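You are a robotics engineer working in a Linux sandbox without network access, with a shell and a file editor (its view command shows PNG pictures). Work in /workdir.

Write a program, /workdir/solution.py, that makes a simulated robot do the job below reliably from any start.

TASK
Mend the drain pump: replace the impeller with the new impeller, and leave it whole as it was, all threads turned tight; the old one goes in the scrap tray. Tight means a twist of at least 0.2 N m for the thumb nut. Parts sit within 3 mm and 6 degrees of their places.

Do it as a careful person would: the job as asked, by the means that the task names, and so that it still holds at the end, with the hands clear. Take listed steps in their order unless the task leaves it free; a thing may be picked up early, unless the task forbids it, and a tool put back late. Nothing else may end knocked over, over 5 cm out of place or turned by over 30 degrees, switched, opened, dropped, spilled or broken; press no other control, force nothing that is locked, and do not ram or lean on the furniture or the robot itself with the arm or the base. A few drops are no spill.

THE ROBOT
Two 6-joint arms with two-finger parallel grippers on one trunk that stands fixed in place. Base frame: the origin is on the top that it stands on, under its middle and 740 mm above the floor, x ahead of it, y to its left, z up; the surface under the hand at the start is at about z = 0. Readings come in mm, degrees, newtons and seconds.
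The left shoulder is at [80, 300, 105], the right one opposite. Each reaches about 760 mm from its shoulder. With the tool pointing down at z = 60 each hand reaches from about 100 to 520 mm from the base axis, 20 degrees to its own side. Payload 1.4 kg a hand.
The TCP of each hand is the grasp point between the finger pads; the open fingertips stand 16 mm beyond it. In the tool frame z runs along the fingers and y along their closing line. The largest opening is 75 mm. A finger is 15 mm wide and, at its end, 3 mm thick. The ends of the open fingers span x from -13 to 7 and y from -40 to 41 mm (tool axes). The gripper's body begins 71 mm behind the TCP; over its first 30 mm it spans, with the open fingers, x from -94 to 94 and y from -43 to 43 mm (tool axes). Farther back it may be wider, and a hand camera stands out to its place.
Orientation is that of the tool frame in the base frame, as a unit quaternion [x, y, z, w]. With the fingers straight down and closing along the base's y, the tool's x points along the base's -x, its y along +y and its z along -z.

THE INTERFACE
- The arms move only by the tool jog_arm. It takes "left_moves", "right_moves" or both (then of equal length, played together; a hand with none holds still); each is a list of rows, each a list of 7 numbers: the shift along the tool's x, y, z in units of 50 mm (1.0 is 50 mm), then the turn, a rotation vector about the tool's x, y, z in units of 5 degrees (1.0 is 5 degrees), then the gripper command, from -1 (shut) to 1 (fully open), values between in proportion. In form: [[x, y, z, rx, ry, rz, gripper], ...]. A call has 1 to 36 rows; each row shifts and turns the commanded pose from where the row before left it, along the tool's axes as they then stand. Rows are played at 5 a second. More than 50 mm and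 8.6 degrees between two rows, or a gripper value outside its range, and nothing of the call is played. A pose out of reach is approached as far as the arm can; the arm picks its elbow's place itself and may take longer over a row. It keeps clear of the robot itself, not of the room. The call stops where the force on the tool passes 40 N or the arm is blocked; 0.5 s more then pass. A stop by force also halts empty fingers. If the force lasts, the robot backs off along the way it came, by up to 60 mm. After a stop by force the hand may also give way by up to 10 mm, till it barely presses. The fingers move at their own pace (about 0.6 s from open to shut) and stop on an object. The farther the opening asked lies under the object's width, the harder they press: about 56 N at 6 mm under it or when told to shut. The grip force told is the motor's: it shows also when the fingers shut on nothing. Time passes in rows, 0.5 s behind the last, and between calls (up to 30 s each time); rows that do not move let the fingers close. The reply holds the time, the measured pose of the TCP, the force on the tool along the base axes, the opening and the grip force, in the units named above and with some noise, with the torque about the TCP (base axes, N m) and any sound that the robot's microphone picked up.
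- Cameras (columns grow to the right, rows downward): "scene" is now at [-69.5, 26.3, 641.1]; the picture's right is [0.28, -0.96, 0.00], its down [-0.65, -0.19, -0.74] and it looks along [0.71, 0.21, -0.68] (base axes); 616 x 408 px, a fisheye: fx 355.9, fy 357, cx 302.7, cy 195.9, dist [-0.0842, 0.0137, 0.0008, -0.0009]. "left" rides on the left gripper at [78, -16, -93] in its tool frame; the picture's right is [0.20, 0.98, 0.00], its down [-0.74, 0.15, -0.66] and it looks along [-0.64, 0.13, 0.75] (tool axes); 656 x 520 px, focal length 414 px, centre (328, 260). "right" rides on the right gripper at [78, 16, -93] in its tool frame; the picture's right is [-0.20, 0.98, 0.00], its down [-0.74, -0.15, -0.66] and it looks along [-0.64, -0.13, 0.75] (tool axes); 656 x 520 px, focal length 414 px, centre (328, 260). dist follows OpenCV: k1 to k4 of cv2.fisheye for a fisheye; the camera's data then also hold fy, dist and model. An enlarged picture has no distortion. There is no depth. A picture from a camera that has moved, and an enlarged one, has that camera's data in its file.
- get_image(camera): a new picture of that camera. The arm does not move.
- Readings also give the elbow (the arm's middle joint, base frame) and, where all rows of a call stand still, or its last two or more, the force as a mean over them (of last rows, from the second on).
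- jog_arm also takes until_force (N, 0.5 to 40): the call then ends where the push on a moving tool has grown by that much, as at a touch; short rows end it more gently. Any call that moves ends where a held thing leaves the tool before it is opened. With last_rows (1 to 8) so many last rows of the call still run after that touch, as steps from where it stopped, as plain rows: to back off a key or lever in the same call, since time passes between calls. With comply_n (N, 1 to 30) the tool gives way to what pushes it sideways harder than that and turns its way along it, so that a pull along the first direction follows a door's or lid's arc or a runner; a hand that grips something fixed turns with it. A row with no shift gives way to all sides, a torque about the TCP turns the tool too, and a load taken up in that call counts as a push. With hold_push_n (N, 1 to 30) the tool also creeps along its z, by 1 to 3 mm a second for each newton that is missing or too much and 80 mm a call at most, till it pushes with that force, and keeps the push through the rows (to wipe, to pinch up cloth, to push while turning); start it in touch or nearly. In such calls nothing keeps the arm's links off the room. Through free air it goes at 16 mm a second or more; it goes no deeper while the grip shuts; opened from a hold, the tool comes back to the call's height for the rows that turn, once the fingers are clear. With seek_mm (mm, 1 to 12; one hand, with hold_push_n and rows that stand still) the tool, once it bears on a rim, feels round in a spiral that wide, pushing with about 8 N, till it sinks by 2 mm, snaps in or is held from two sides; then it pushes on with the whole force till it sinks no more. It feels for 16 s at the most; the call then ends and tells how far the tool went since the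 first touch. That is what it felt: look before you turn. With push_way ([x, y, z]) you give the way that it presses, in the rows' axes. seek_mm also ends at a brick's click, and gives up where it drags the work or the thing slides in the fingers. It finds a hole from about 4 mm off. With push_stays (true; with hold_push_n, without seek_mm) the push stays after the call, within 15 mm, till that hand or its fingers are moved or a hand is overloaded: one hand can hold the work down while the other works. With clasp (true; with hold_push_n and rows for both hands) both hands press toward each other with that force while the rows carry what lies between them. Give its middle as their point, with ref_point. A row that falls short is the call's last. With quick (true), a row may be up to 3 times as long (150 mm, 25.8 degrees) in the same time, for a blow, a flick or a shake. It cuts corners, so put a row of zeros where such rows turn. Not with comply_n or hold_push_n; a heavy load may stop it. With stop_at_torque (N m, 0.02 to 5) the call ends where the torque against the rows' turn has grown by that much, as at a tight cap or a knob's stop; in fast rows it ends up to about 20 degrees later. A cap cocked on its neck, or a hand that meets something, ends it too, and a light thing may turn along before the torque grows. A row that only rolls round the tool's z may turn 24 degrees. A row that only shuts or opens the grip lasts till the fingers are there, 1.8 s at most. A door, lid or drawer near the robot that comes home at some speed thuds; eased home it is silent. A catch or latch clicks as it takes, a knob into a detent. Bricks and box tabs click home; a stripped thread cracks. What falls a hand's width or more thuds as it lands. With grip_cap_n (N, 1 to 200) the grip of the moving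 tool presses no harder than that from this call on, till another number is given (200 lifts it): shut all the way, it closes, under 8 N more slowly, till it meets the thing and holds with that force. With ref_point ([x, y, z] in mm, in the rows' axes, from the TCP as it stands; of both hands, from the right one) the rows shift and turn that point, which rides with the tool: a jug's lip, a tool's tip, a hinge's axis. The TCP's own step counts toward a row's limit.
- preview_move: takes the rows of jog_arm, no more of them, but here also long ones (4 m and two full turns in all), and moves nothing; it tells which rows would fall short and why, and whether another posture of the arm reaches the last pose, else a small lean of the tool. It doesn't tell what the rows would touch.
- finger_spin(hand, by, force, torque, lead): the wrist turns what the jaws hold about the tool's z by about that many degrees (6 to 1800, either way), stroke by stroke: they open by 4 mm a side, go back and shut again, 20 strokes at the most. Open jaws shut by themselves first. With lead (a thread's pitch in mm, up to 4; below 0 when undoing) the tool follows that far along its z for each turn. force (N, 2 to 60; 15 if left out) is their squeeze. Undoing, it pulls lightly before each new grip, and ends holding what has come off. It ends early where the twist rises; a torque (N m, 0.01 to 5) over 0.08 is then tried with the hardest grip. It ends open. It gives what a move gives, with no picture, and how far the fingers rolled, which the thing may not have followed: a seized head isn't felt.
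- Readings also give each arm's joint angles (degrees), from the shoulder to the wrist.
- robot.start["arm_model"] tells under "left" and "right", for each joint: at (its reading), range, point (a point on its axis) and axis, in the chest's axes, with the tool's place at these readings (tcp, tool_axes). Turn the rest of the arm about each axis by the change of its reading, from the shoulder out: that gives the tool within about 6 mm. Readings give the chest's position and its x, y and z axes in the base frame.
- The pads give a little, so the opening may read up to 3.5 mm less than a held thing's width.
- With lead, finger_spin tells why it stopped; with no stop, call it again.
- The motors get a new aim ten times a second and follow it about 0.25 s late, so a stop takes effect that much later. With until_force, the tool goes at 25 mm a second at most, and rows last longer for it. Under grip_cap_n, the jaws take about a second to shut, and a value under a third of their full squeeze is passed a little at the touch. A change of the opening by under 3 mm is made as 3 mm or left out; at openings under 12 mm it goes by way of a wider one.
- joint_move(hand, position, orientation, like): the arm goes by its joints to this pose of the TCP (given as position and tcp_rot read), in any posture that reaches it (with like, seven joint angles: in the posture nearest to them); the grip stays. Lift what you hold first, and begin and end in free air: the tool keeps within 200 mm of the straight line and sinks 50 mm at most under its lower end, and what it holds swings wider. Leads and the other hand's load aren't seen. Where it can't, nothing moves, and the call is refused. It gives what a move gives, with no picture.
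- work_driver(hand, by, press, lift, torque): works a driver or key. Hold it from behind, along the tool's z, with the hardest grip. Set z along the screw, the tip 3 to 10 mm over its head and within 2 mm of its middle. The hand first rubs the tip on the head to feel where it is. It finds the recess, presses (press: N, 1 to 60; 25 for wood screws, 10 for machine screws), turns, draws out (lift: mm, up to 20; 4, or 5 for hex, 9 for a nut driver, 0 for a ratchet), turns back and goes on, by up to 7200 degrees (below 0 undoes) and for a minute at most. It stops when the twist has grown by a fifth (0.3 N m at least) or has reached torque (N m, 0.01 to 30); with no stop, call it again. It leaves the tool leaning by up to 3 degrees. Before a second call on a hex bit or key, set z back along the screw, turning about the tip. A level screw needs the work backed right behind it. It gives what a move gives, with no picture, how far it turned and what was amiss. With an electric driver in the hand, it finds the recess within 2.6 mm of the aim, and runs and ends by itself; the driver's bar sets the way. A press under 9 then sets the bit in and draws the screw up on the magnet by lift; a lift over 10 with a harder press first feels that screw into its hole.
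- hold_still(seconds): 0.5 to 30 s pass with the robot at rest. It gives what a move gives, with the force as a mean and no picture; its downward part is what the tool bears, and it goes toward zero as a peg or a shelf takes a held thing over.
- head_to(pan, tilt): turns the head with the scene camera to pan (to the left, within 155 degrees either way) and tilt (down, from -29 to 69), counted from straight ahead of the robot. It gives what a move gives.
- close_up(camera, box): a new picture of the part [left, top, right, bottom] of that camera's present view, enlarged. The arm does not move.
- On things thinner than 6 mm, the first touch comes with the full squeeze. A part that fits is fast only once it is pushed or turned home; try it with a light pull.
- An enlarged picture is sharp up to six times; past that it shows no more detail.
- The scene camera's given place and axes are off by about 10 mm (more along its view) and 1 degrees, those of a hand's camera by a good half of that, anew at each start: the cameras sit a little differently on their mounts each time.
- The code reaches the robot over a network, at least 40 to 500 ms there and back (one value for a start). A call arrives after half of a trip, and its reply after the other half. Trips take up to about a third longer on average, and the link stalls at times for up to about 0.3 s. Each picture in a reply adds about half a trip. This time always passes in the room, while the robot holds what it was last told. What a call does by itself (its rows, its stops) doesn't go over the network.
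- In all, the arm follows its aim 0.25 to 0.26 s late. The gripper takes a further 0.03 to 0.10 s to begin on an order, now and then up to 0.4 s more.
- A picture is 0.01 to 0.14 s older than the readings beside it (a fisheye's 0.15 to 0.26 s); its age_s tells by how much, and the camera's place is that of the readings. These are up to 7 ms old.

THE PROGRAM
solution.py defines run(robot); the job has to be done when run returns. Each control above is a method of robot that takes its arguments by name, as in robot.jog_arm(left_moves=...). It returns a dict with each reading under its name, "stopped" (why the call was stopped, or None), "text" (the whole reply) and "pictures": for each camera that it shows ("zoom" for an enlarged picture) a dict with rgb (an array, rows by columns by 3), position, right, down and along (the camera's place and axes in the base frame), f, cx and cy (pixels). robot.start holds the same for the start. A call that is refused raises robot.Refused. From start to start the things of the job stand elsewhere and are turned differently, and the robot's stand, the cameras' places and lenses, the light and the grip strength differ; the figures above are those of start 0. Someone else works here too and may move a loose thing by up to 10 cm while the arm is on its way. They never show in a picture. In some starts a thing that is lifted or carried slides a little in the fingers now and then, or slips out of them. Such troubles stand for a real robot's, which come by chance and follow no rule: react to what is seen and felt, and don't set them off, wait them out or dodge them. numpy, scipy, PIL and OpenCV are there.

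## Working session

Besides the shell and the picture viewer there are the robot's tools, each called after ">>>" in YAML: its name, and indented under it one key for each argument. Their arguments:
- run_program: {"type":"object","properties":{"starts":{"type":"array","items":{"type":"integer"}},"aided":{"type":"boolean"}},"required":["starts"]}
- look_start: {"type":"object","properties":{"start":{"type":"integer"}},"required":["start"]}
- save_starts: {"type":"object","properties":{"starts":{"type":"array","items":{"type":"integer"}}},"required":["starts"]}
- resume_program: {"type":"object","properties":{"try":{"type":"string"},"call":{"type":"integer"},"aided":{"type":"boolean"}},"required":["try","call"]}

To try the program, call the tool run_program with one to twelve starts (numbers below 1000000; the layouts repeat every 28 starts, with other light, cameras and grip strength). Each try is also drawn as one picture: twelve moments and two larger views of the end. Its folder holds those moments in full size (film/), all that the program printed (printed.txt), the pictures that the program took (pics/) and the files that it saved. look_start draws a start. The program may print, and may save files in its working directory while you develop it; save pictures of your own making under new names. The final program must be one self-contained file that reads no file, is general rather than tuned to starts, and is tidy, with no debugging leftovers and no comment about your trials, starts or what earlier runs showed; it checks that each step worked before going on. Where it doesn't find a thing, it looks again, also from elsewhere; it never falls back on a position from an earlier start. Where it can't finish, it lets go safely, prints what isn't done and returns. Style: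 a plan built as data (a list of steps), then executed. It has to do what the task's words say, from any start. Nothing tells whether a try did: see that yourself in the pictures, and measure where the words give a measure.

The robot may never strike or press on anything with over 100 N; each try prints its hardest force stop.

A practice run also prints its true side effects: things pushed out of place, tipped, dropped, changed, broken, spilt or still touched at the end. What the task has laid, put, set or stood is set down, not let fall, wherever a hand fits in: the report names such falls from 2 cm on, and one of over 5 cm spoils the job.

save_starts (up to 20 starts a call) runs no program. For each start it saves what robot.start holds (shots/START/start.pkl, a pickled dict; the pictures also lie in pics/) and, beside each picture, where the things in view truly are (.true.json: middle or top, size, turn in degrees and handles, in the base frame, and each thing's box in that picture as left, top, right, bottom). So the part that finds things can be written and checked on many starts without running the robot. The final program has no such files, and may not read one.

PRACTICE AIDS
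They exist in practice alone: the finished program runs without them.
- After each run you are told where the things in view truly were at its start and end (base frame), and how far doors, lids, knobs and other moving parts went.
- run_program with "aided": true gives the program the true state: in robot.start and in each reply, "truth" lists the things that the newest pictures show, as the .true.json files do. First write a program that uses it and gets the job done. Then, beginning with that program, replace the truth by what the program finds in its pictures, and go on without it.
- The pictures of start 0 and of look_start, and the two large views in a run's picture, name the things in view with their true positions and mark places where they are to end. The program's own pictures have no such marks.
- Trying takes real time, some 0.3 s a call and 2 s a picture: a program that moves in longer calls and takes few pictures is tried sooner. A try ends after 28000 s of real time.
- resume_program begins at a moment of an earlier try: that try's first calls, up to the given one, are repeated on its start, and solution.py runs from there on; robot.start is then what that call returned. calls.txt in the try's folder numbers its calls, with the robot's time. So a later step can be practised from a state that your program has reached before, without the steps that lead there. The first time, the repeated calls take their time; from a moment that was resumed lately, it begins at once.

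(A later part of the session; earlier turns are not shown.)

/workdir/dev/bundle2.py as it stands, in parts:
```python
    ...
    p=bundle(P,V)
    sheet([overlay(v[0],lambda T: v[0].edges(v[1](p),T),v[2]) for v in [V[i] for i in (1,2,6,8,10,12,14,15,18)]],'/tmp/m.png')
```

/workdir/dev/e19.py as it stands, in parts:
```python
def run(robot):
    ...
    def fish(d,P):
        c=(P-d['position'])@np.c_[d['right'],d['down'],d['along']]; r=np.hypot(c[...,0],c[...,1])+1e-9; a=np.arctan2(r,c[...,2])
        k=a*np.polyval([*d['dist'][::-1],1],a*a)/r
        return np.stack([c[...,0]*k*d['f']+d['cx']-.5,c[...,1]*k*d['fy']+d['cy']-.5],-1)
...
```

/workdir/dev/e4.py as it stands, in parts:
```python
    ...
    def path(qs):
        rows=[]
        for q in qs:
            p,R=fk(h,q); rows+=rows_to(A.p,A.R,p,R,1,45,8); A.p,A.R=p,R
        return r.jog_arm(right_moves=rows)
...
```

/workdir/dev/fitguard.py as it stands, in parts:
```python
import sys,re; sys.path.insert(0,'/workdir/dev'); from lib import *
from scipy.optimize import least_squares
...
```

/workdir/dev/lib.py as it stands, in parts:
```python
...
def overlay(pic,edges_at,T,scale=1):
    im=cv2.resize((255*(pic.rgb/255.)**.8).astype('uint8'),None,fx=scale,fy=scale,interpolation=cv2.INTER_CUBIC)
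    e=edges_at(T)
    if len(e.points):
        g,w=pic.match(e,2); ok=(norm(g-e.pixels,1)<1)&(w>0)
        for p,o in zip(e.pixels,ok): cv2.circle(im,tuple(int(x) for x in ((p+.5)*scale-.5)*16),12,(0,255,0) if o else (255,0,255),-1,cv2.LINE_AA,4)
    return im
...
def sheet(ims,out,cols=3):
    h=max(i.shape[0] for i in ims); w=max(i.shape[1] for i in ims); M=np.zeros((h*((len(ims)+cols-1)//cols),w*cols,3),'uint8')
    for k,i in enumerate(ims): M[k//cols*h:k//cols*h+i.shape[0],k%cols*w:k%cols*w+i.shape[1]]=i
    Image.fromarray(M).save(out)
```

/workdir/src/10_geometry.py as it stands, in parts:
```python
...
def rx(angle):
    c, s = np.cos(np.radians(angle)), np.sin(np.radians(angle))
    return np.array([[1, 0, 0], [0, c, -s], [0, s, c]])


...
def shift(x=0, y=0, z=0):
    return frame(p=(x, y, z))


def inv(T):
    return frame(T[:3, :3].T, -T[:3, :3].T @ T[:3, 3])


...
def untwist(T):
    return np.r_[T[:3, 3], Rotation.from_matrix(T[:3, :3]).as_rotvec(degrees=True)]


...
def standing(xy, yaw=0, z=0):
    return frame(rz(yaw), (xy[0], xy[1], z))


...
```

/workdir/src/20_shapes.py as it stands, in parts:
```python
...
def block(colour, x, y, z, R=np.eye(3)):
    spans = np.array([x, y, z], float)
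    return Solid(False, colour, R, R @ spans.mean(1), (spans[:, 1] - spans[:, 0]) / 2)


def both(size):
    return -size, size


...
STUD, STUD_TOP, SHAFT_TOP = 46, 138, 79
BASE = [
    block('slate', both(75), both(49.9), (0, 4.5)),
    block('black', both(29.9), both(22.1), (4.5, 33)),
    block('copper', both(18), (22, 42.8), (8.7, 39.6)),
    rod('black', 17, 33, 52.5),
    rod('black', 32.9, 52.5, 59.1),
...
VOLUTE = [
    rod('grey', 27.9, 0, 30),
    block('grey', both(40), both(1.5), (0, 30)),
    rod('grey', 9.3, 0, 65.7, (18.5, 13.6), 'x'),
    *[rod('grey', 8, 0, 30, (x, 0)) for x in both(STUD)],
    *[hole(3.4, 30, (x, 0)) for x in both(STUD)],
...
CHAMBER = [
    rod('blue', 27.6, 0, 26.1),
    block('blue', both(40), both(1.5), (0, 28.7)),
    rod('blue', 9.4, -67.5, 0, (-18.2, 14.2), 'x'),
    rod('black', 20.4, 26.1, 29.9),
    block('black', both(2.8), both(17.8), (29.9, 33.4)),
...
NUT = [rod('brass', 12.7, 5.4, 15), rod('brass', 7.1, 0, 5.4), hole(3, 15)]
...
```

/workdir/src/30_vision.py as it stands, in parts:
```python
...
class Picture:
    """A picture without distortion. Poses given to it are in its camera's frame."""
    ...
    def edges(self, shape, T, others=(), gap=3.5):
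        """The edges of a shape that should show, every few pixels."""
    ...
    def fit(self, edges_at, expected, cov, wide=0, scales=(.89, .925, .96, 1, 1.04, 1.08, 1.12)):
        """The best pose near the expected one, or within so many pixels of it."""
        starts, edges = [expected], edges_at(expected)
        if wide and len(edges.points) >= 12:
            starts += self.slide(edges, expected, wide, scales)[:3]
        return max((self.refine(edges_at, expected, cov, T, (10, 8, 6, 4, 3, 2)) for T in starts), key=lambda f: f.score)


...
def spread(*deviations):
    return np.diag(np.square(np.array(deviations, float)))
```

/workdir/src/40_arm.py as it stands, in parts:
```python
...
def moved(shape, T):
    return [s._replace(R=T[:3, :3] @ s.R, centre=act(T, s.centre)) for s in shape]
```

>>> run_program:
  starts: [9,10,11,12,13,14,15,16,17]
  aided: true

```text
start 9: the program ran to its end; ended at 5 s after 7 calls; force stops 0; side effects: none; picture: runs/024_start9/film.png
truly, at the start (base frame, mm): pump volute middle [100.0, -94.0, 80.0], turned 90.0 degrees; lint chamber middle [100.0, -107.0, 112.0], turned 90.0 degrees; new impeller middle [-12.0, -121.0, 12.0], turned 108.0 degrees; thumb nut middle [100.0, -146.0, 132.0], turned 90.0 degrees; thumb nut middle [100.0, -54.0, 132.0], turned 90.0 degrees; scrap top [253.0, 97.0, 4.0], turned -14.0 degrees; scrap tray middle [253.0, 97.0, 11.0], turned -14.0 degrees
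truly, at the end (base frame, mm): seal ring middle [100.0, -100.0, 62.0], turned 90.0 degrees; pump volute middle [100.0, -94.0, 80.0], turned 90.0 degrees; lint chamber middle [100.0, -107.0, 112.0], turned 90.0 degrees; new impeller middle [-12.0, -121.0, 12.0], turned 108.0 degrees; thumb nut middle [100.0, -146.0, 132.0], turned 90.0 degrees; thumb nut middle [100.0, -54.0, 132.0], turned 90.0 degrees; scrap top [253.0, 97.0, 4.0], turned -14.0 degrees; scrap tray middle [253.0, 97.0, 11.0], turned -14.0 degrees

start 10: the program ran to its end; ended at 2 s after 6 calls; force stops 0; side effects: none; picture: runs/024_start10/film.png
truly, at the start (base frame, mm): seal ring middle [250.0, 150.0, 62.0], turned -90.0 degrees; pump volute middle [250.0, 144.0, 80.0], turned -90.0 degrees; lint chamber middle [250.0, 157.0, 112.0], turned -90.0 degrees; new impeller middle [264.0, -5.0, 12.0], turned 172.0 degrees; thumb nut middle [250.0, 196.0, 132.0], turned -90.0 degrees; thumb nut middle [250.0, 104.0, 132.0], turned -90.0 degrees; scrap top [128.0, 61.0, 4.0], turned 108.0 degrees; pump leaflet middle [461.0, 205.0, 133.0], turned -100.0 degrees; scrap tray middle [128.0, 61.0, 11.0], turned 108.0 degrees
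truly, at the end (base frame, mm): seal ring middle [250.0, 150.0, 62.0], turned -90.0 degrees; pump volute middle [250.0, 144.0, 80.0], turned -90.0 degrees; lint chamber middle [250.0, 157.0, 112.0], turned -90.0 degrees; new impeller middle [264.0, -5.0, 12.0], turned 172.0 degrees; thumb nut middle [250.0, 196.0, 132.0], turned -90.0 degrees; thumb nut middle [250.0, 104.0, 132.0], turned -90.0 degrees; scrap top [128.0, 61.0, 4.0], turned 108.0 degrees; pump leaflet middle [461.0, 205.0, 133.0], turned -100.0 degrees; scrap tray middle [128.0, 61.0, 11.0], turned 108.0 degrees

start 11: the program ran to its end; ended at 4 s after 6 calls; force stops 0; side effects: none; picture: runs/024_start11/film.png
truly, at the start (base frame, mm): pump volute middle [250.0, 44.0, 80.0], turned -90.0 degrees; lint chamber middle [250.0, 57.0, 112.0], turned -90.0 degrees; new impeller middle [251.0, -79.0, 12.0], turned -7.0 degrees; thumb nut middle [250.0, 96.0, 132.0], turned -90.0 degrees; thumb nut middle [250.0, 4.0, 132.0], turned -90.0 degrees; scrap top [248.0, -233.0, 4.0], turned -79.0 degrees; scrap tray middle [248.0, -233.0, 11.0], turned -79.0 degrees; pump leaflet middle [413.0, 69.0, 133.0], turned -89.0 degrees
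truly, at the end (base frame, mm): seal ring middle [250.0, 50.0, 62.0], turned -90.0 degrees; pump volute middle [250.0, 44.0, 80.0], turned -90.0 degrees; lint chamber middle [250.0, 57.0, 112.0], turned -90.0 degrees; new impeller middle [251.0, -79.0, 12.0], turned -7.0 degrees; thumb nut middle [250.0, 96.0, 132.0], turned -90.0 degrees; thumb nut middle [250.0, 4.0, 132.0], turned -90.0 degrees; scrap top [248.0, -233.0, 4.0], turned -79.0 degrees; scrap tray middle [248.0, -233.0, 11.0], turned -79.0 degrees; pump leaflet middle [413.0, 69.0, 133.0], turned -89.0 degrees

start 12: the program ran to its end; ended at 3 s after 6 calls; force stops 0; side effects: none; picture: runs/024_start12/film.png
truly, at the start (base frame, mm): pump volute middle [250.0, 44.0, 80.0], turned -90.0 degrees; lint chamber middle [250.0, 57.0, 112.0], turned -90.0 degrees; new impeller middle [119.0, 102.0, 12.0], turned 35.0 degrees; thumb nut middle [250.0, 96.0, 132.0], turned -90.0 degrees; thumb nut middle [250.0, 4.0, 132.0], turned -90.0 degrees; scrap top [178.0, -109.0, 4.0], turned -76.0 degrees; pump leaflet middle [519.0, 79.0, 133.0], turned -79.0 degrees; scrap tray middle [178.0, -109.0, 11.0], turned -76.0 degrees
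truly, at the end (base frame, mm): pump volute middle [250.0, 44.0, 80.0], turned -90.0 degrees; lint chamber middle [250.0, 57.0, 112.0], turned -90.0 degrees; new impeller middle [119.0, 102.0, 12.0], turned 35.0 degrees; thumb nut middle [250.0, 96.0, 132.0], turned -90.0 degrees; thumb nut middle [250.0, 4.0, 132.0], turned -90.0 degrees; scrap top [178.0, -109.0, 4.0], turned -76.0 degrees; pump leaflet middle [519.0, 79.0, 133.0], turned -79.0 degrees; scrap tray middle [178.0, -109.0, 11.0], turned -76.0 degrees

start 13: the program ran to its end; ended at 3 s after 6 calls; force stops 0; side effects: none; picture: runs/024_start13/film.png
truly, at the start (base frame, mm): seal ring middle [200.0, 0.0, 62.0], turned -90.0 degrees; pump volute middle [200.0, -6.0, 80.0], turned -90.0 degrees; lint chamber middle [200.0, 7.0, 112.0], turned -90.0 degrees; new impeller middle [186.0, -187.0, 12.0], turned 94.0 degrees; thumb nut middle [200.0, 46.0, 132.0], turned -90.0 degrees; thumb nut middle [200.0, -46.0, 132.0], turned -90.0 degrees; scrap top [287.0, -192.0, 4.0], turned -75.0 degrees; scrap tray middle [287.0, -192.0, 11.0], turned -75.0 degrees; pump leaflet middle [525.0, -17.0, 133.0], turned -93.0 degrees
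truly, at the end (base frame, mm): seal ring middle [200.0, 0.0, 62.0], turned -90.0 degrees; pump volute middle [200.0, -6.0, 80.0], turned -90.0 degrees; lint chamber middle [200.0, 7.0, 112.0], turned -90.0 degrees; new impeller middle [186.0, -187.0, 12.0], turned 94.0 degrees; thumb nut middle [200.0, 46.0, 132.0], turned -90.0 degrees; thumb nut middle [200.0, -46.0, 132.0], turned -90.0 degrees; scrap top [287.0, -192.0, 4.0], turned -75.0 degrees; scrap tray middle [287.0, -192.0, 11.0], turned -75.0 degrees; pump leaflet middle [525.0, -17.0, 133.0], turned -93.0 degrees

start 14: the program ran to its end; ended at 2 s after 6 calls; force stops 0; side effects: none; picture: runs/024_start14/film.png
truly, at the start (base frame, mm): seal ring middle [250.0, 50.0, 62.0], turned -90.0 degrees; pump volute middle [250.0, 44.0, 80.0], turned -90.0 degrees; lint chamber middle [250.0, 57.0, 112.0], turned -90.0 degrees; new impeller middle [282.0, -125.0, 12.0], turned -129.0 degrees; thumb nut middle [250.0, 96.0, 132.0], turned -90.0 degrees; thumb nut middle [250.0, 4.0, 132.0], turned -90.0 degrees; scrap top [171.0, -111.0, 4.0], turned -88.0 degrees; pump leaflet middle [512.0, 105.0, 133.0], turned -75.0 degrees; scrap tray middle [171.0, -111.0, 11.0], turned -88.0 degrees
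truly, at the end (base frame, mm): seal ring middle [250.0, 50.0, 62.0], turned -90.0 degrees; pump volute middle [250.0, 44.0, 80.0], turned -90.0 degrees; lint chamber middle [250.0, 57.0, 112.0], turned -90.0 degrees; new impeller middle [282.0, -125.0, 12.0], turned -129.0 degrees; thumb nut middle [250.0, 96.0, 132.0], turned -90.0 degrees; thumb nut middle [250.0, 4.0, 132.0], turned -90.0 degrees; scrap top [171.0, -111.0, 4.0], turned -88.0 degrees; pump leaflet middle [512.0, 105.0, 133.0], turned -75.0 degrees; scrap tray middle [171.0, -111.0, 11.0], turned -88.0 degrees

start 15: the program ran to its end; ended at 5 s after 6 calls; force stops 0; side effects: none; picture: runs/024_start15/film.png
truly, at the start (base frame, mm): seal ring middle [250.0, 0.0, 62.0], turned -90.0 degrees; pump volute middle [250.0, -6.0, 80.0], turned -90.0 degrees; lint chamber middle [250.0, 7.0, 112.0], turned -90.0 degrees; new impeller middle [158.0, -270.0, 12.0], turned 89.0 degrees; thumb nut middle [250.0, 46.0, 132.0], turned -90.0 degrees; thumb nut middle [250.0, -46.0, 132.0], turned -90.0 degrees; scrap top [294.0, -227.0, 4.0], turned -113.0 degrees; scrap tray middle [294.0, -227.0, 11.0], turned -113.0 degrees; pump leaflet middle [509.0, -52.0, 133.0], turned -92.0 degrees
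truly, at the end (base frame, mm): seal ring middle [250.0, 0.0, 62.0], turned -90.0 degrees; pump volute middle [250.0, -6.0, 80.0], turned -90.0 degrees; lint chamber middle [250.0, 7.0, 112.0], turned -90.0 degrees; new impeller middle [158.0, -270.0, 12.0], turned 89.0 degrees; thumb nut middle [250.0, 46.0, 132.0], turned -90.0 degrees; thumb nut middle [250.0, -46.0, 132.0], turned -90.0 degrees; scrap top [294.0, -227.0, 4.0], turned -113.0 degrees; scrap tray middle [294.0, -227.0, 11.0], turned -113.0 degrees; pump leaflet middle [509.0, -52.0, 133.0], turned -92.0 degrees

start 16: the program ran to its end; ended at 3 s after 6 calls; force stops 0; side effects: none; picture: runs/024_start16/film.png
truly, at the start (base frame, mm): pump volute middle [200.0, -156.0, 80.0], turned -90.0 degrees; lint chamber middle [200.0, -143.0, 112.0], turned -90.0 degrees; new impeller middle [250.0, -290.0, 12.0], turned -11.0 degrees; thumb nut middle [200.0, -104.0, 132.0], turned -90.0 degrees; thumb nut middle [200.0, -196.0, 132.0], turned -90.0 degrees; scrap tray middle [185.0, -436.0, 11.0], turned -75.0 degrees; pump leaflet middle [436.0, -43.0, 133.0], turned -98.0 degrees
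truly, at the end (base frame, mm): seal ring middle [200.0, -150.0, 62.0], turned -90.0 degrees; pump volute middle [200.0, -156.0, 80.0], turned -90.0 degrees; lint chamber middle [200.0, -143.0, 112.0], turned -90.0 degrees; new impeller middle [250.0, -290.0, 12.0], turned -11.0 degrees; thumb nut middle [200.0, -104.0, 132.0], turned -90.0 degrees; thumb nut middle [200.0, -196.0, 132.0], turned -90.0 degrees; scrap tray middle [185.0, -436.0, 11.0], turned -75.0 degrees; pump leaflet middle [436.0, -43.0, 133.0], turned -98.0 degrees

start 17: the program ran to its end; ended at 5 s after 6 calls; force stops 0; side effects: none; picture: runs/024_start17/film.png
truly, at the start (base frame, mm): pump volute middle [200.0, -6.0, 80.0], turned -90.0 degrees; lint chamber middle [200.0, 7.0, 112.0], turned -90.0 degrees; new impeller middle [61.0, -107.0, 12.0], turned -130.0 degrees; thumb nut middle [200.0, 46.0, 132.0], turned -90.0 degrees; thumb nut middle [200.0, -46.0, 132.0], turned -90.0 degrees; scrap top [171.0, -169.0, 4.0], turned -5.0 degrees; scrap tray middle [171.0, -169.0, 11.0], turned -5.0 degrees; pump leaflet middle [427.0, 25.0, 133.0], turned -91.0 degrees
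truly, at the end (base frame, mm): seal ring middle [200.0, 0.0, 62.0], turned -90.0 degrees; pump volute middle [200.0, -6.0, 80.0], turned -90.0 degrees; lint chamber middle [200.0, 7.0, 112.0], turned -90.0 degrees; new impeller middle [61.0, -107.0, 12.0], turned -130.0 degrees; thumb nut middle [200.0, 46.0, 132.0], turned -90.0 degrees; thumb nut middle [200.0, -46.0, 132.0], turned -90.0 degrees; scrap top [171.0, -169.0, 4.0], turned -5.0 degrees; scrap tray middle [171.0, -169.0, 11.0], turned -5.0 degrees; pump leaflet middle [427.0, 25.0, 133.0], turned -91.0 degrees
```

```bash
cd /workdir && mkdir -p dev/survey && for s in $(seq 0 17); do cp runs/02[34]_start$s/survey.pkl dev/survey/$s.pkl; done; cat > /tmp/a.py <<'E'
import sys,re; sys.path.insert(0,'/workdir/dev'); from lib import *
ims=[];zs=[]
def fish(d,P):
    c=(P-d['position'])@np.c_[d['right'],d['down'],d['along']]; r=np.hypot(c[...,0],c[...,1])+1e-9; a=np.arctan2(r,c[...,2])
    k=a*np.polyval([*d['dist'][::-1],1],a*a)/r
    return np.stack([c[...,0]*k*d['f']+d['cx']-.5,c[...,1]*k*d['fy']+d['cy']-.5],-1)
for s in range(18):
    V=pickle.load(open(f'dev/survey/{s}.pkl','rb'))['views']; d=V[0]['scene']
    X,Y=np.meshgrid(np.arange(750,-250,-3.5),np.arange(800,-800,-3.5),indexing='ij')
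    m=cv2.remap(d['rgb'],fish(d,np.stack([X,Y,0*X],-1)).astype('float32'),None,cv2.INTER_CUBIC)
    for x in range(-200,750,200):
        for y in range(-600,701,200): cv2.circle(m,(int((800-y)/3.5),int((750-x)/3.5)),2,(0,255,0),-1)
    cv2.putText(m,str(s),(5,25),0,.8,(255,255,0),2); ims.append(m); print(s,V[0]['start']['left'][0],V[0]['start']['right'][0],end='; ')
    if s==9: ims.append(cv2.resize(V[1]['scene']['rgb'],m.shape[1::-1]))
sheet(ims,'/tmp/m.png',4)
E
python3 /tmp/a.py
```

```text
0 398.3 398.1; 1 393.5 398.8; 2 397.6 395.8; 3 391.5 397.3; 4 397.6 398.3; 5 387.6 399.3; 6 303.4 397.8; 7 397.4 398.2; 8 397.0 399.2; 9 399.0 397.2; 10 305.7 401.0; 11 306.3 397.3; 12 306.2 397.9; 13 398.6 398.3; 14 307.0 398.5; 15 398.2 398.0; 16 398.6 305.9; 17 306.6 397.5; 
```

View /tmp/m.png

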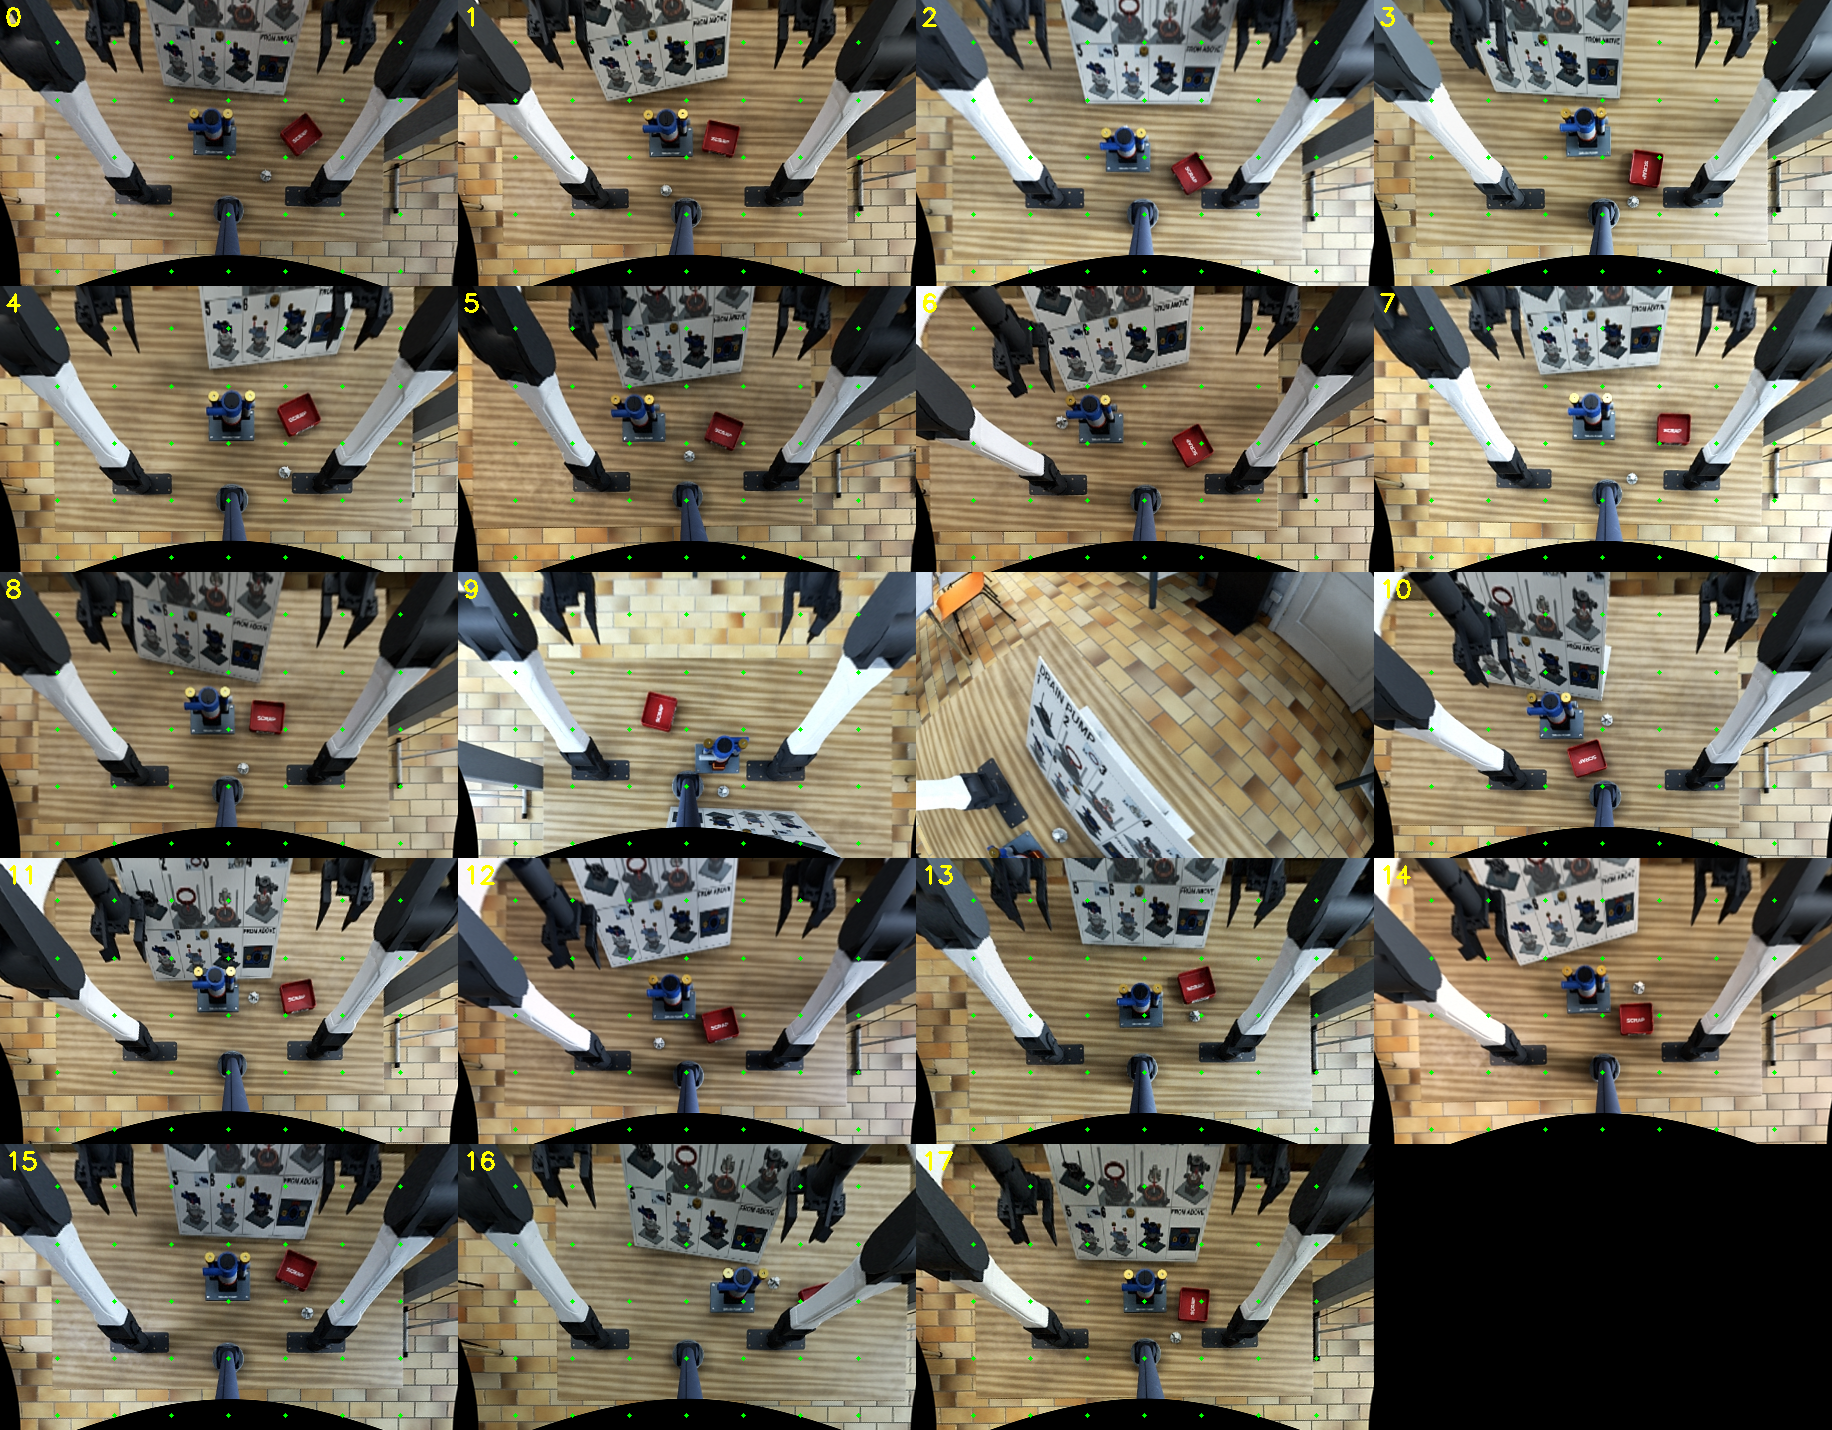

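```bash
cd /workdir && cat > /tmp/a.py <<'E'
import sys,re; sys.path.insert(0,'/workdir/dev'); from lib import *
ims=[]
for s,names in ((0,'pump leaflet,scrap tray,new impeller'),(10,'pump leaflet,scrap tray'),(2,'pump volute'),(9,'pump volute,new impeller')):
    V=pickle.load(open(f'dev/survey/{s}.pkl','rb'))['views']
    for n in names.split(','): z=V[0]['zooms'][n]; ims.append(cv2.resize(z['rgb'],(480,480),interpolation=cv2.INTER_AREA)); print(s,n,z['f'],z['rgb'].shape)
sheet(ims,'/tmp/m.png',4)
E
python3 /tmp/a.py
```

```text
0 pump leaflet 561.8 (616, 616, 3)
0 scrap tray 1727.8 (616, 616, 3)
0 new impeller 2297.9 (616, 616, 3)
10 pump leaflet 461.6 (616, 616, 3)
10 scrap tray 1669.2 (616, 616, 3)
2 pump volute 1366.5 (616, 616, 3)
9 pump volute 1155.7 (616, 616, 3)
9 new impeller 2260.3 (616, 616, 3)
```

View /tmp/m.png

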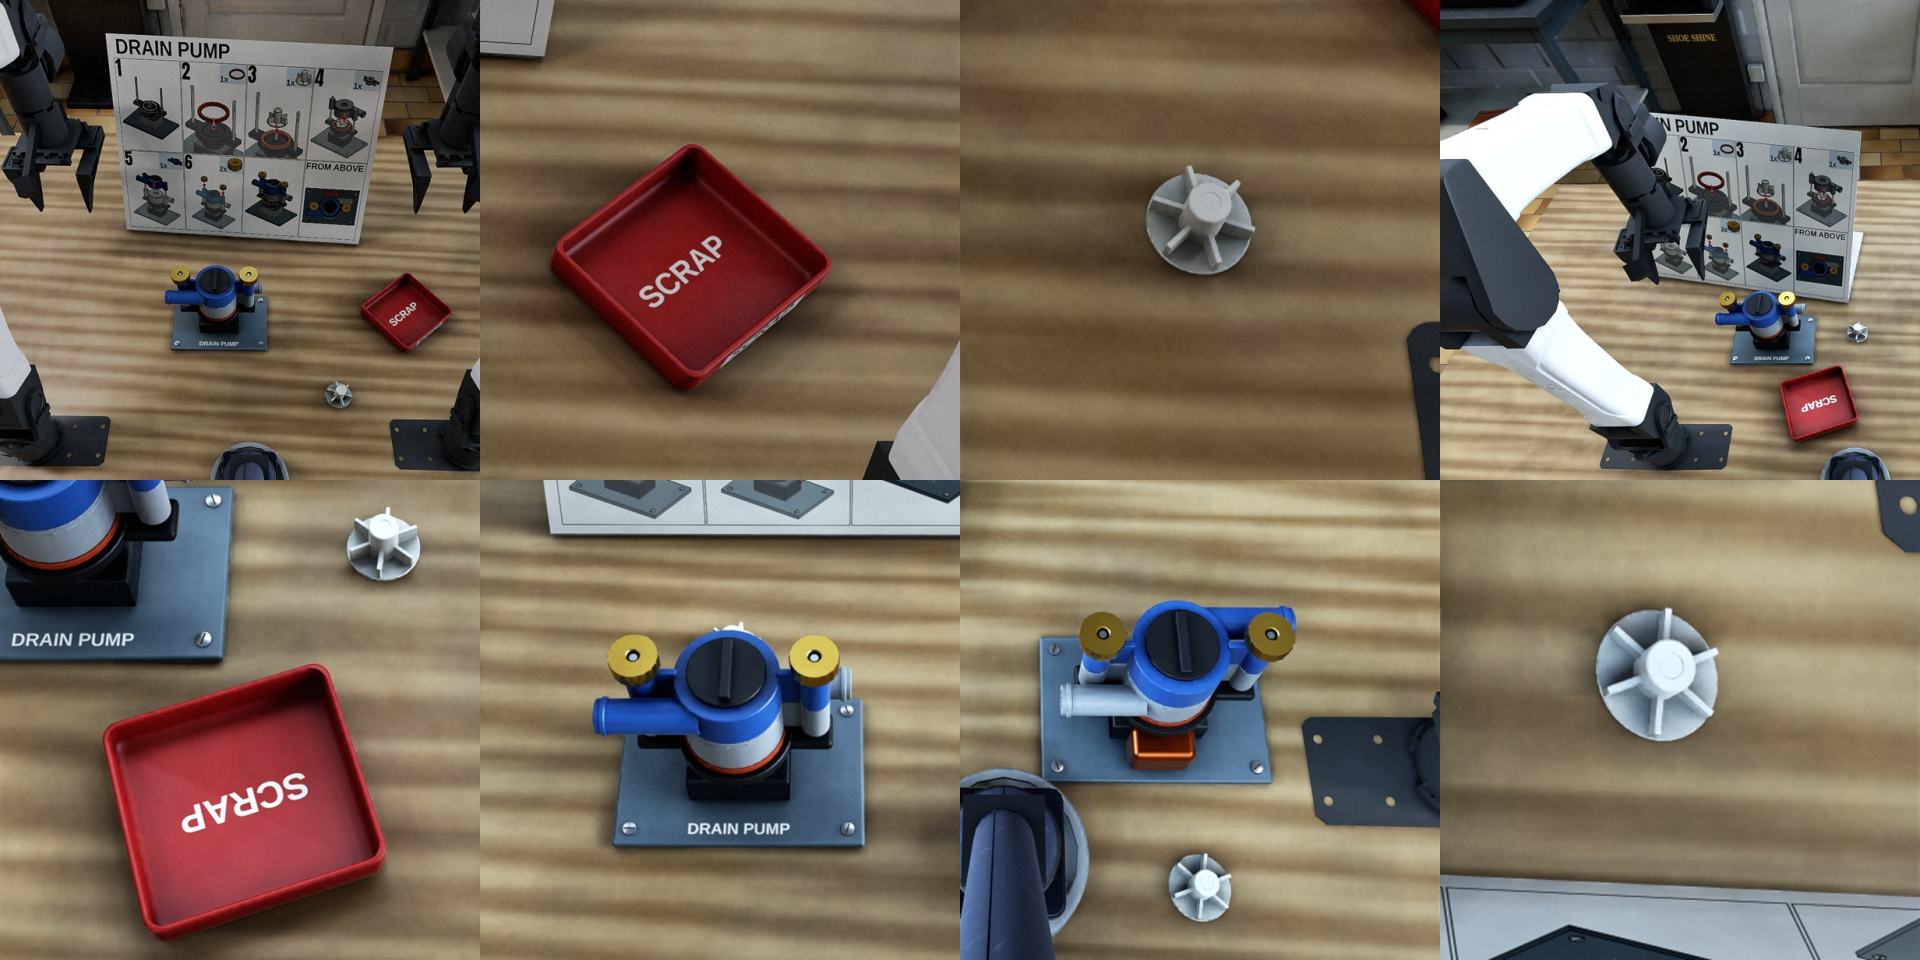

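```bash
cd /workdir && cat > /tmp/a.py <<'E'
import sys,re; sys.path.insert(0,'/workdir/dev'); from lib import *
def board(a,front=-96.5,h=265):
    L=h/np.cos(np.radians(a)); b=block('white',both(210),(0,2),(0,L),rx(-a)); return moved([b],shift(y=front))
ims=[]
for s in (0,1,2,7,13,15):
    V=pickle.load(open(f'dev/survey/{s}.pkl','rb'))['views'][0]; t={t['name']:t for t in V['truth']}['pump leaflet']
    p=Picture(V['zooms']['pump leaflet']); P=standing(t['centre'],t['yaw']); B=board(22)
    f=p.fit(lambda T: p.edges(B,T),inv(p.camera)@P,spread(15,15,15,5,1.5,2),30); X=p.camera@f.pose
    print(s,round(f.score,2),untwist(inv(P)@X)); ims.append(overlay(p,lambda T: p.edges(B,T),f.pose))
sheet(ims[:3],'/tmp/m.png',3)
E
python3 /tmp/a.py
```

```text
0 0.83 [ 4.33 10.88  5.56 -7.09 -0.97 -3.31]
1 0.72 [-11.18  43.59   9.51   1.34   0.15   2.7 ]
2 0.8 [-12.74  14.75 -17.16  -3.28   0.58   0.28]
7 0.65 [ 16.63  35.22 -28.22  -0.4    1.74   1.37]
13 0.81 [-17.79  10.36   9.36  -7.45  -0.76  -1.9 ]
15 0.63 [-11.13  11.55  -0.23  -0.79   2.47   1.8 ]
```

View /tmp/m.png

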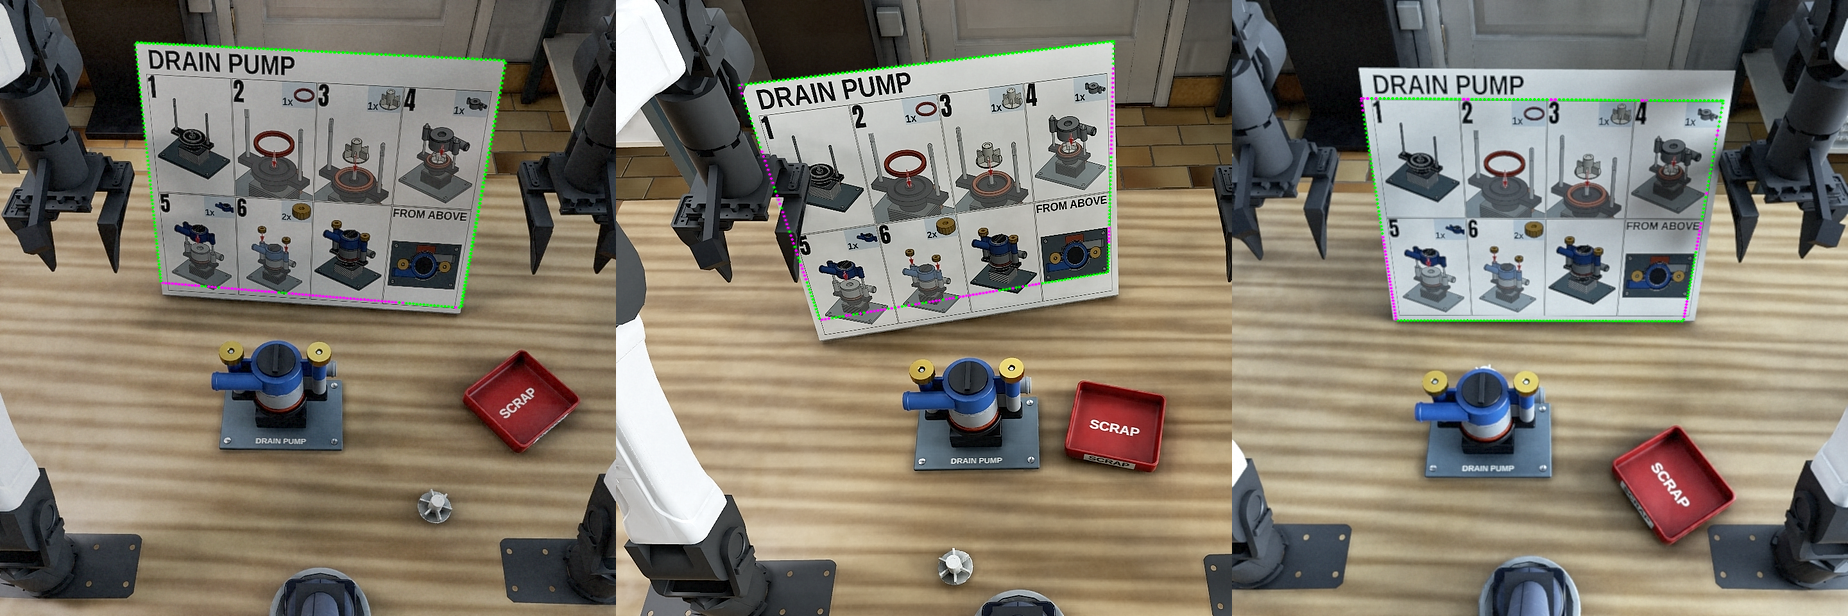

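```bash
cd /workdir && cat > /tmp/a.py <<'E'
import sys,re; sys.path.insert(0,'/workdir/dev'); from lib import *
def board(a,front=-96.5,h=265):
    L=h/np.cos(np.radians(a)); b=block('white',both(210),(0,2),(0,L),rx(-a)); return moved([b],shift(y=front))
S=BASE+moved(VOLUTE,shift(z=65))+moved(CHAMBER,shift(z=95))+moved(NUT,shift(STUD,0,125))+moved(NUT,shift(-STUD,0,125))
for s in (0,1,2,7,13,15):
    V=pickle.load(open(f'dev/survey/{s}.pkl','rb'))['views'][0]; t={t['name']:t for t in V['truth']}['pump leaflet']
    p=Picture(V['zooms']['pump leaflet']); P=standing(t['centre'],t['yaw'])
    for a in (26,30,33,35.5):
        B=board(a); f=p.fit(lambda T: p.edges(B,T),inv(p.camera)@P,spread(15,15,15,2,1.5,2),30); X=p.camera@f.pose
        print(s,a,round(f.score,2),untwist(inv(P)@X).round(0),end=' | ')
    print()
E
python3 /tmp/a.py
```

```text
0 26 0.83 [-1. -2. 10. -3.  0. -0.] | 0 30 0.97 [-3. 17. -7.  1.  0. -0.] | 0 33 0.85 [ 11.  34. -23.   3.   0.  -0.] | 0 35.5 0.87 [ 16.  49. -39.   5.   0.  -0.] | 
1 26 0.86 [-13. -12.  19.  -3.  -1.   1.] | 1 30 0.93 [-3.  7.  2. -0. -1.  1.] | 1 33 0.85 [  4.  24. -13.   3.  -1.   1.] | 1 35.5 0.84 [ 12.  39. -29.   4.  -1.   1.] | 
2 26 0.79 [ -1. -17.  27.  -2.   1.   0.] | 2 30 0.86 [-7. -0. 13.  3.  1.  0.] | 2 33 0.88 [ -6. -18.  11.   3.  -2.  -5.] | 2 35.5 0.86 [-23.  29. -22.   5.   1.   0.] | 
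7 26 0.85 [19.  4.  2. -3. -1. -1.] | 7 30 0.83 [24. 25. -9.  4. -1. -1.] | 7 33 0.84 [ 15.  43. -30.   4.  -1.  -1.] | 7 35.5 0.85 [  9.  59. -46.   6.  -1.  -1.] | 
13 26 0.89 [-18.   7.   8.  -3.  -1.  -2.] | 13 30 0.82 [-20.  15.   3.   4.   1.   1.] | 13 33 0.86 [-19.  -4.   1.   3.  -0.  -0.] | 13 35.5 0.85 [ -4.  48. -34.   4.   1.   1.] | 
15 26 0.86 [-5. -7. 25. -3.  2.  3.] | 15 30 0.95 [-7.  1. 14.  0.  0. -0.] | 15 33 0.84 [ -3. -16.  17.   3.  -1.  -2.] | 15 35.5 0.85 [-19.  32. -15.   6.   0.  -0.] | 
```

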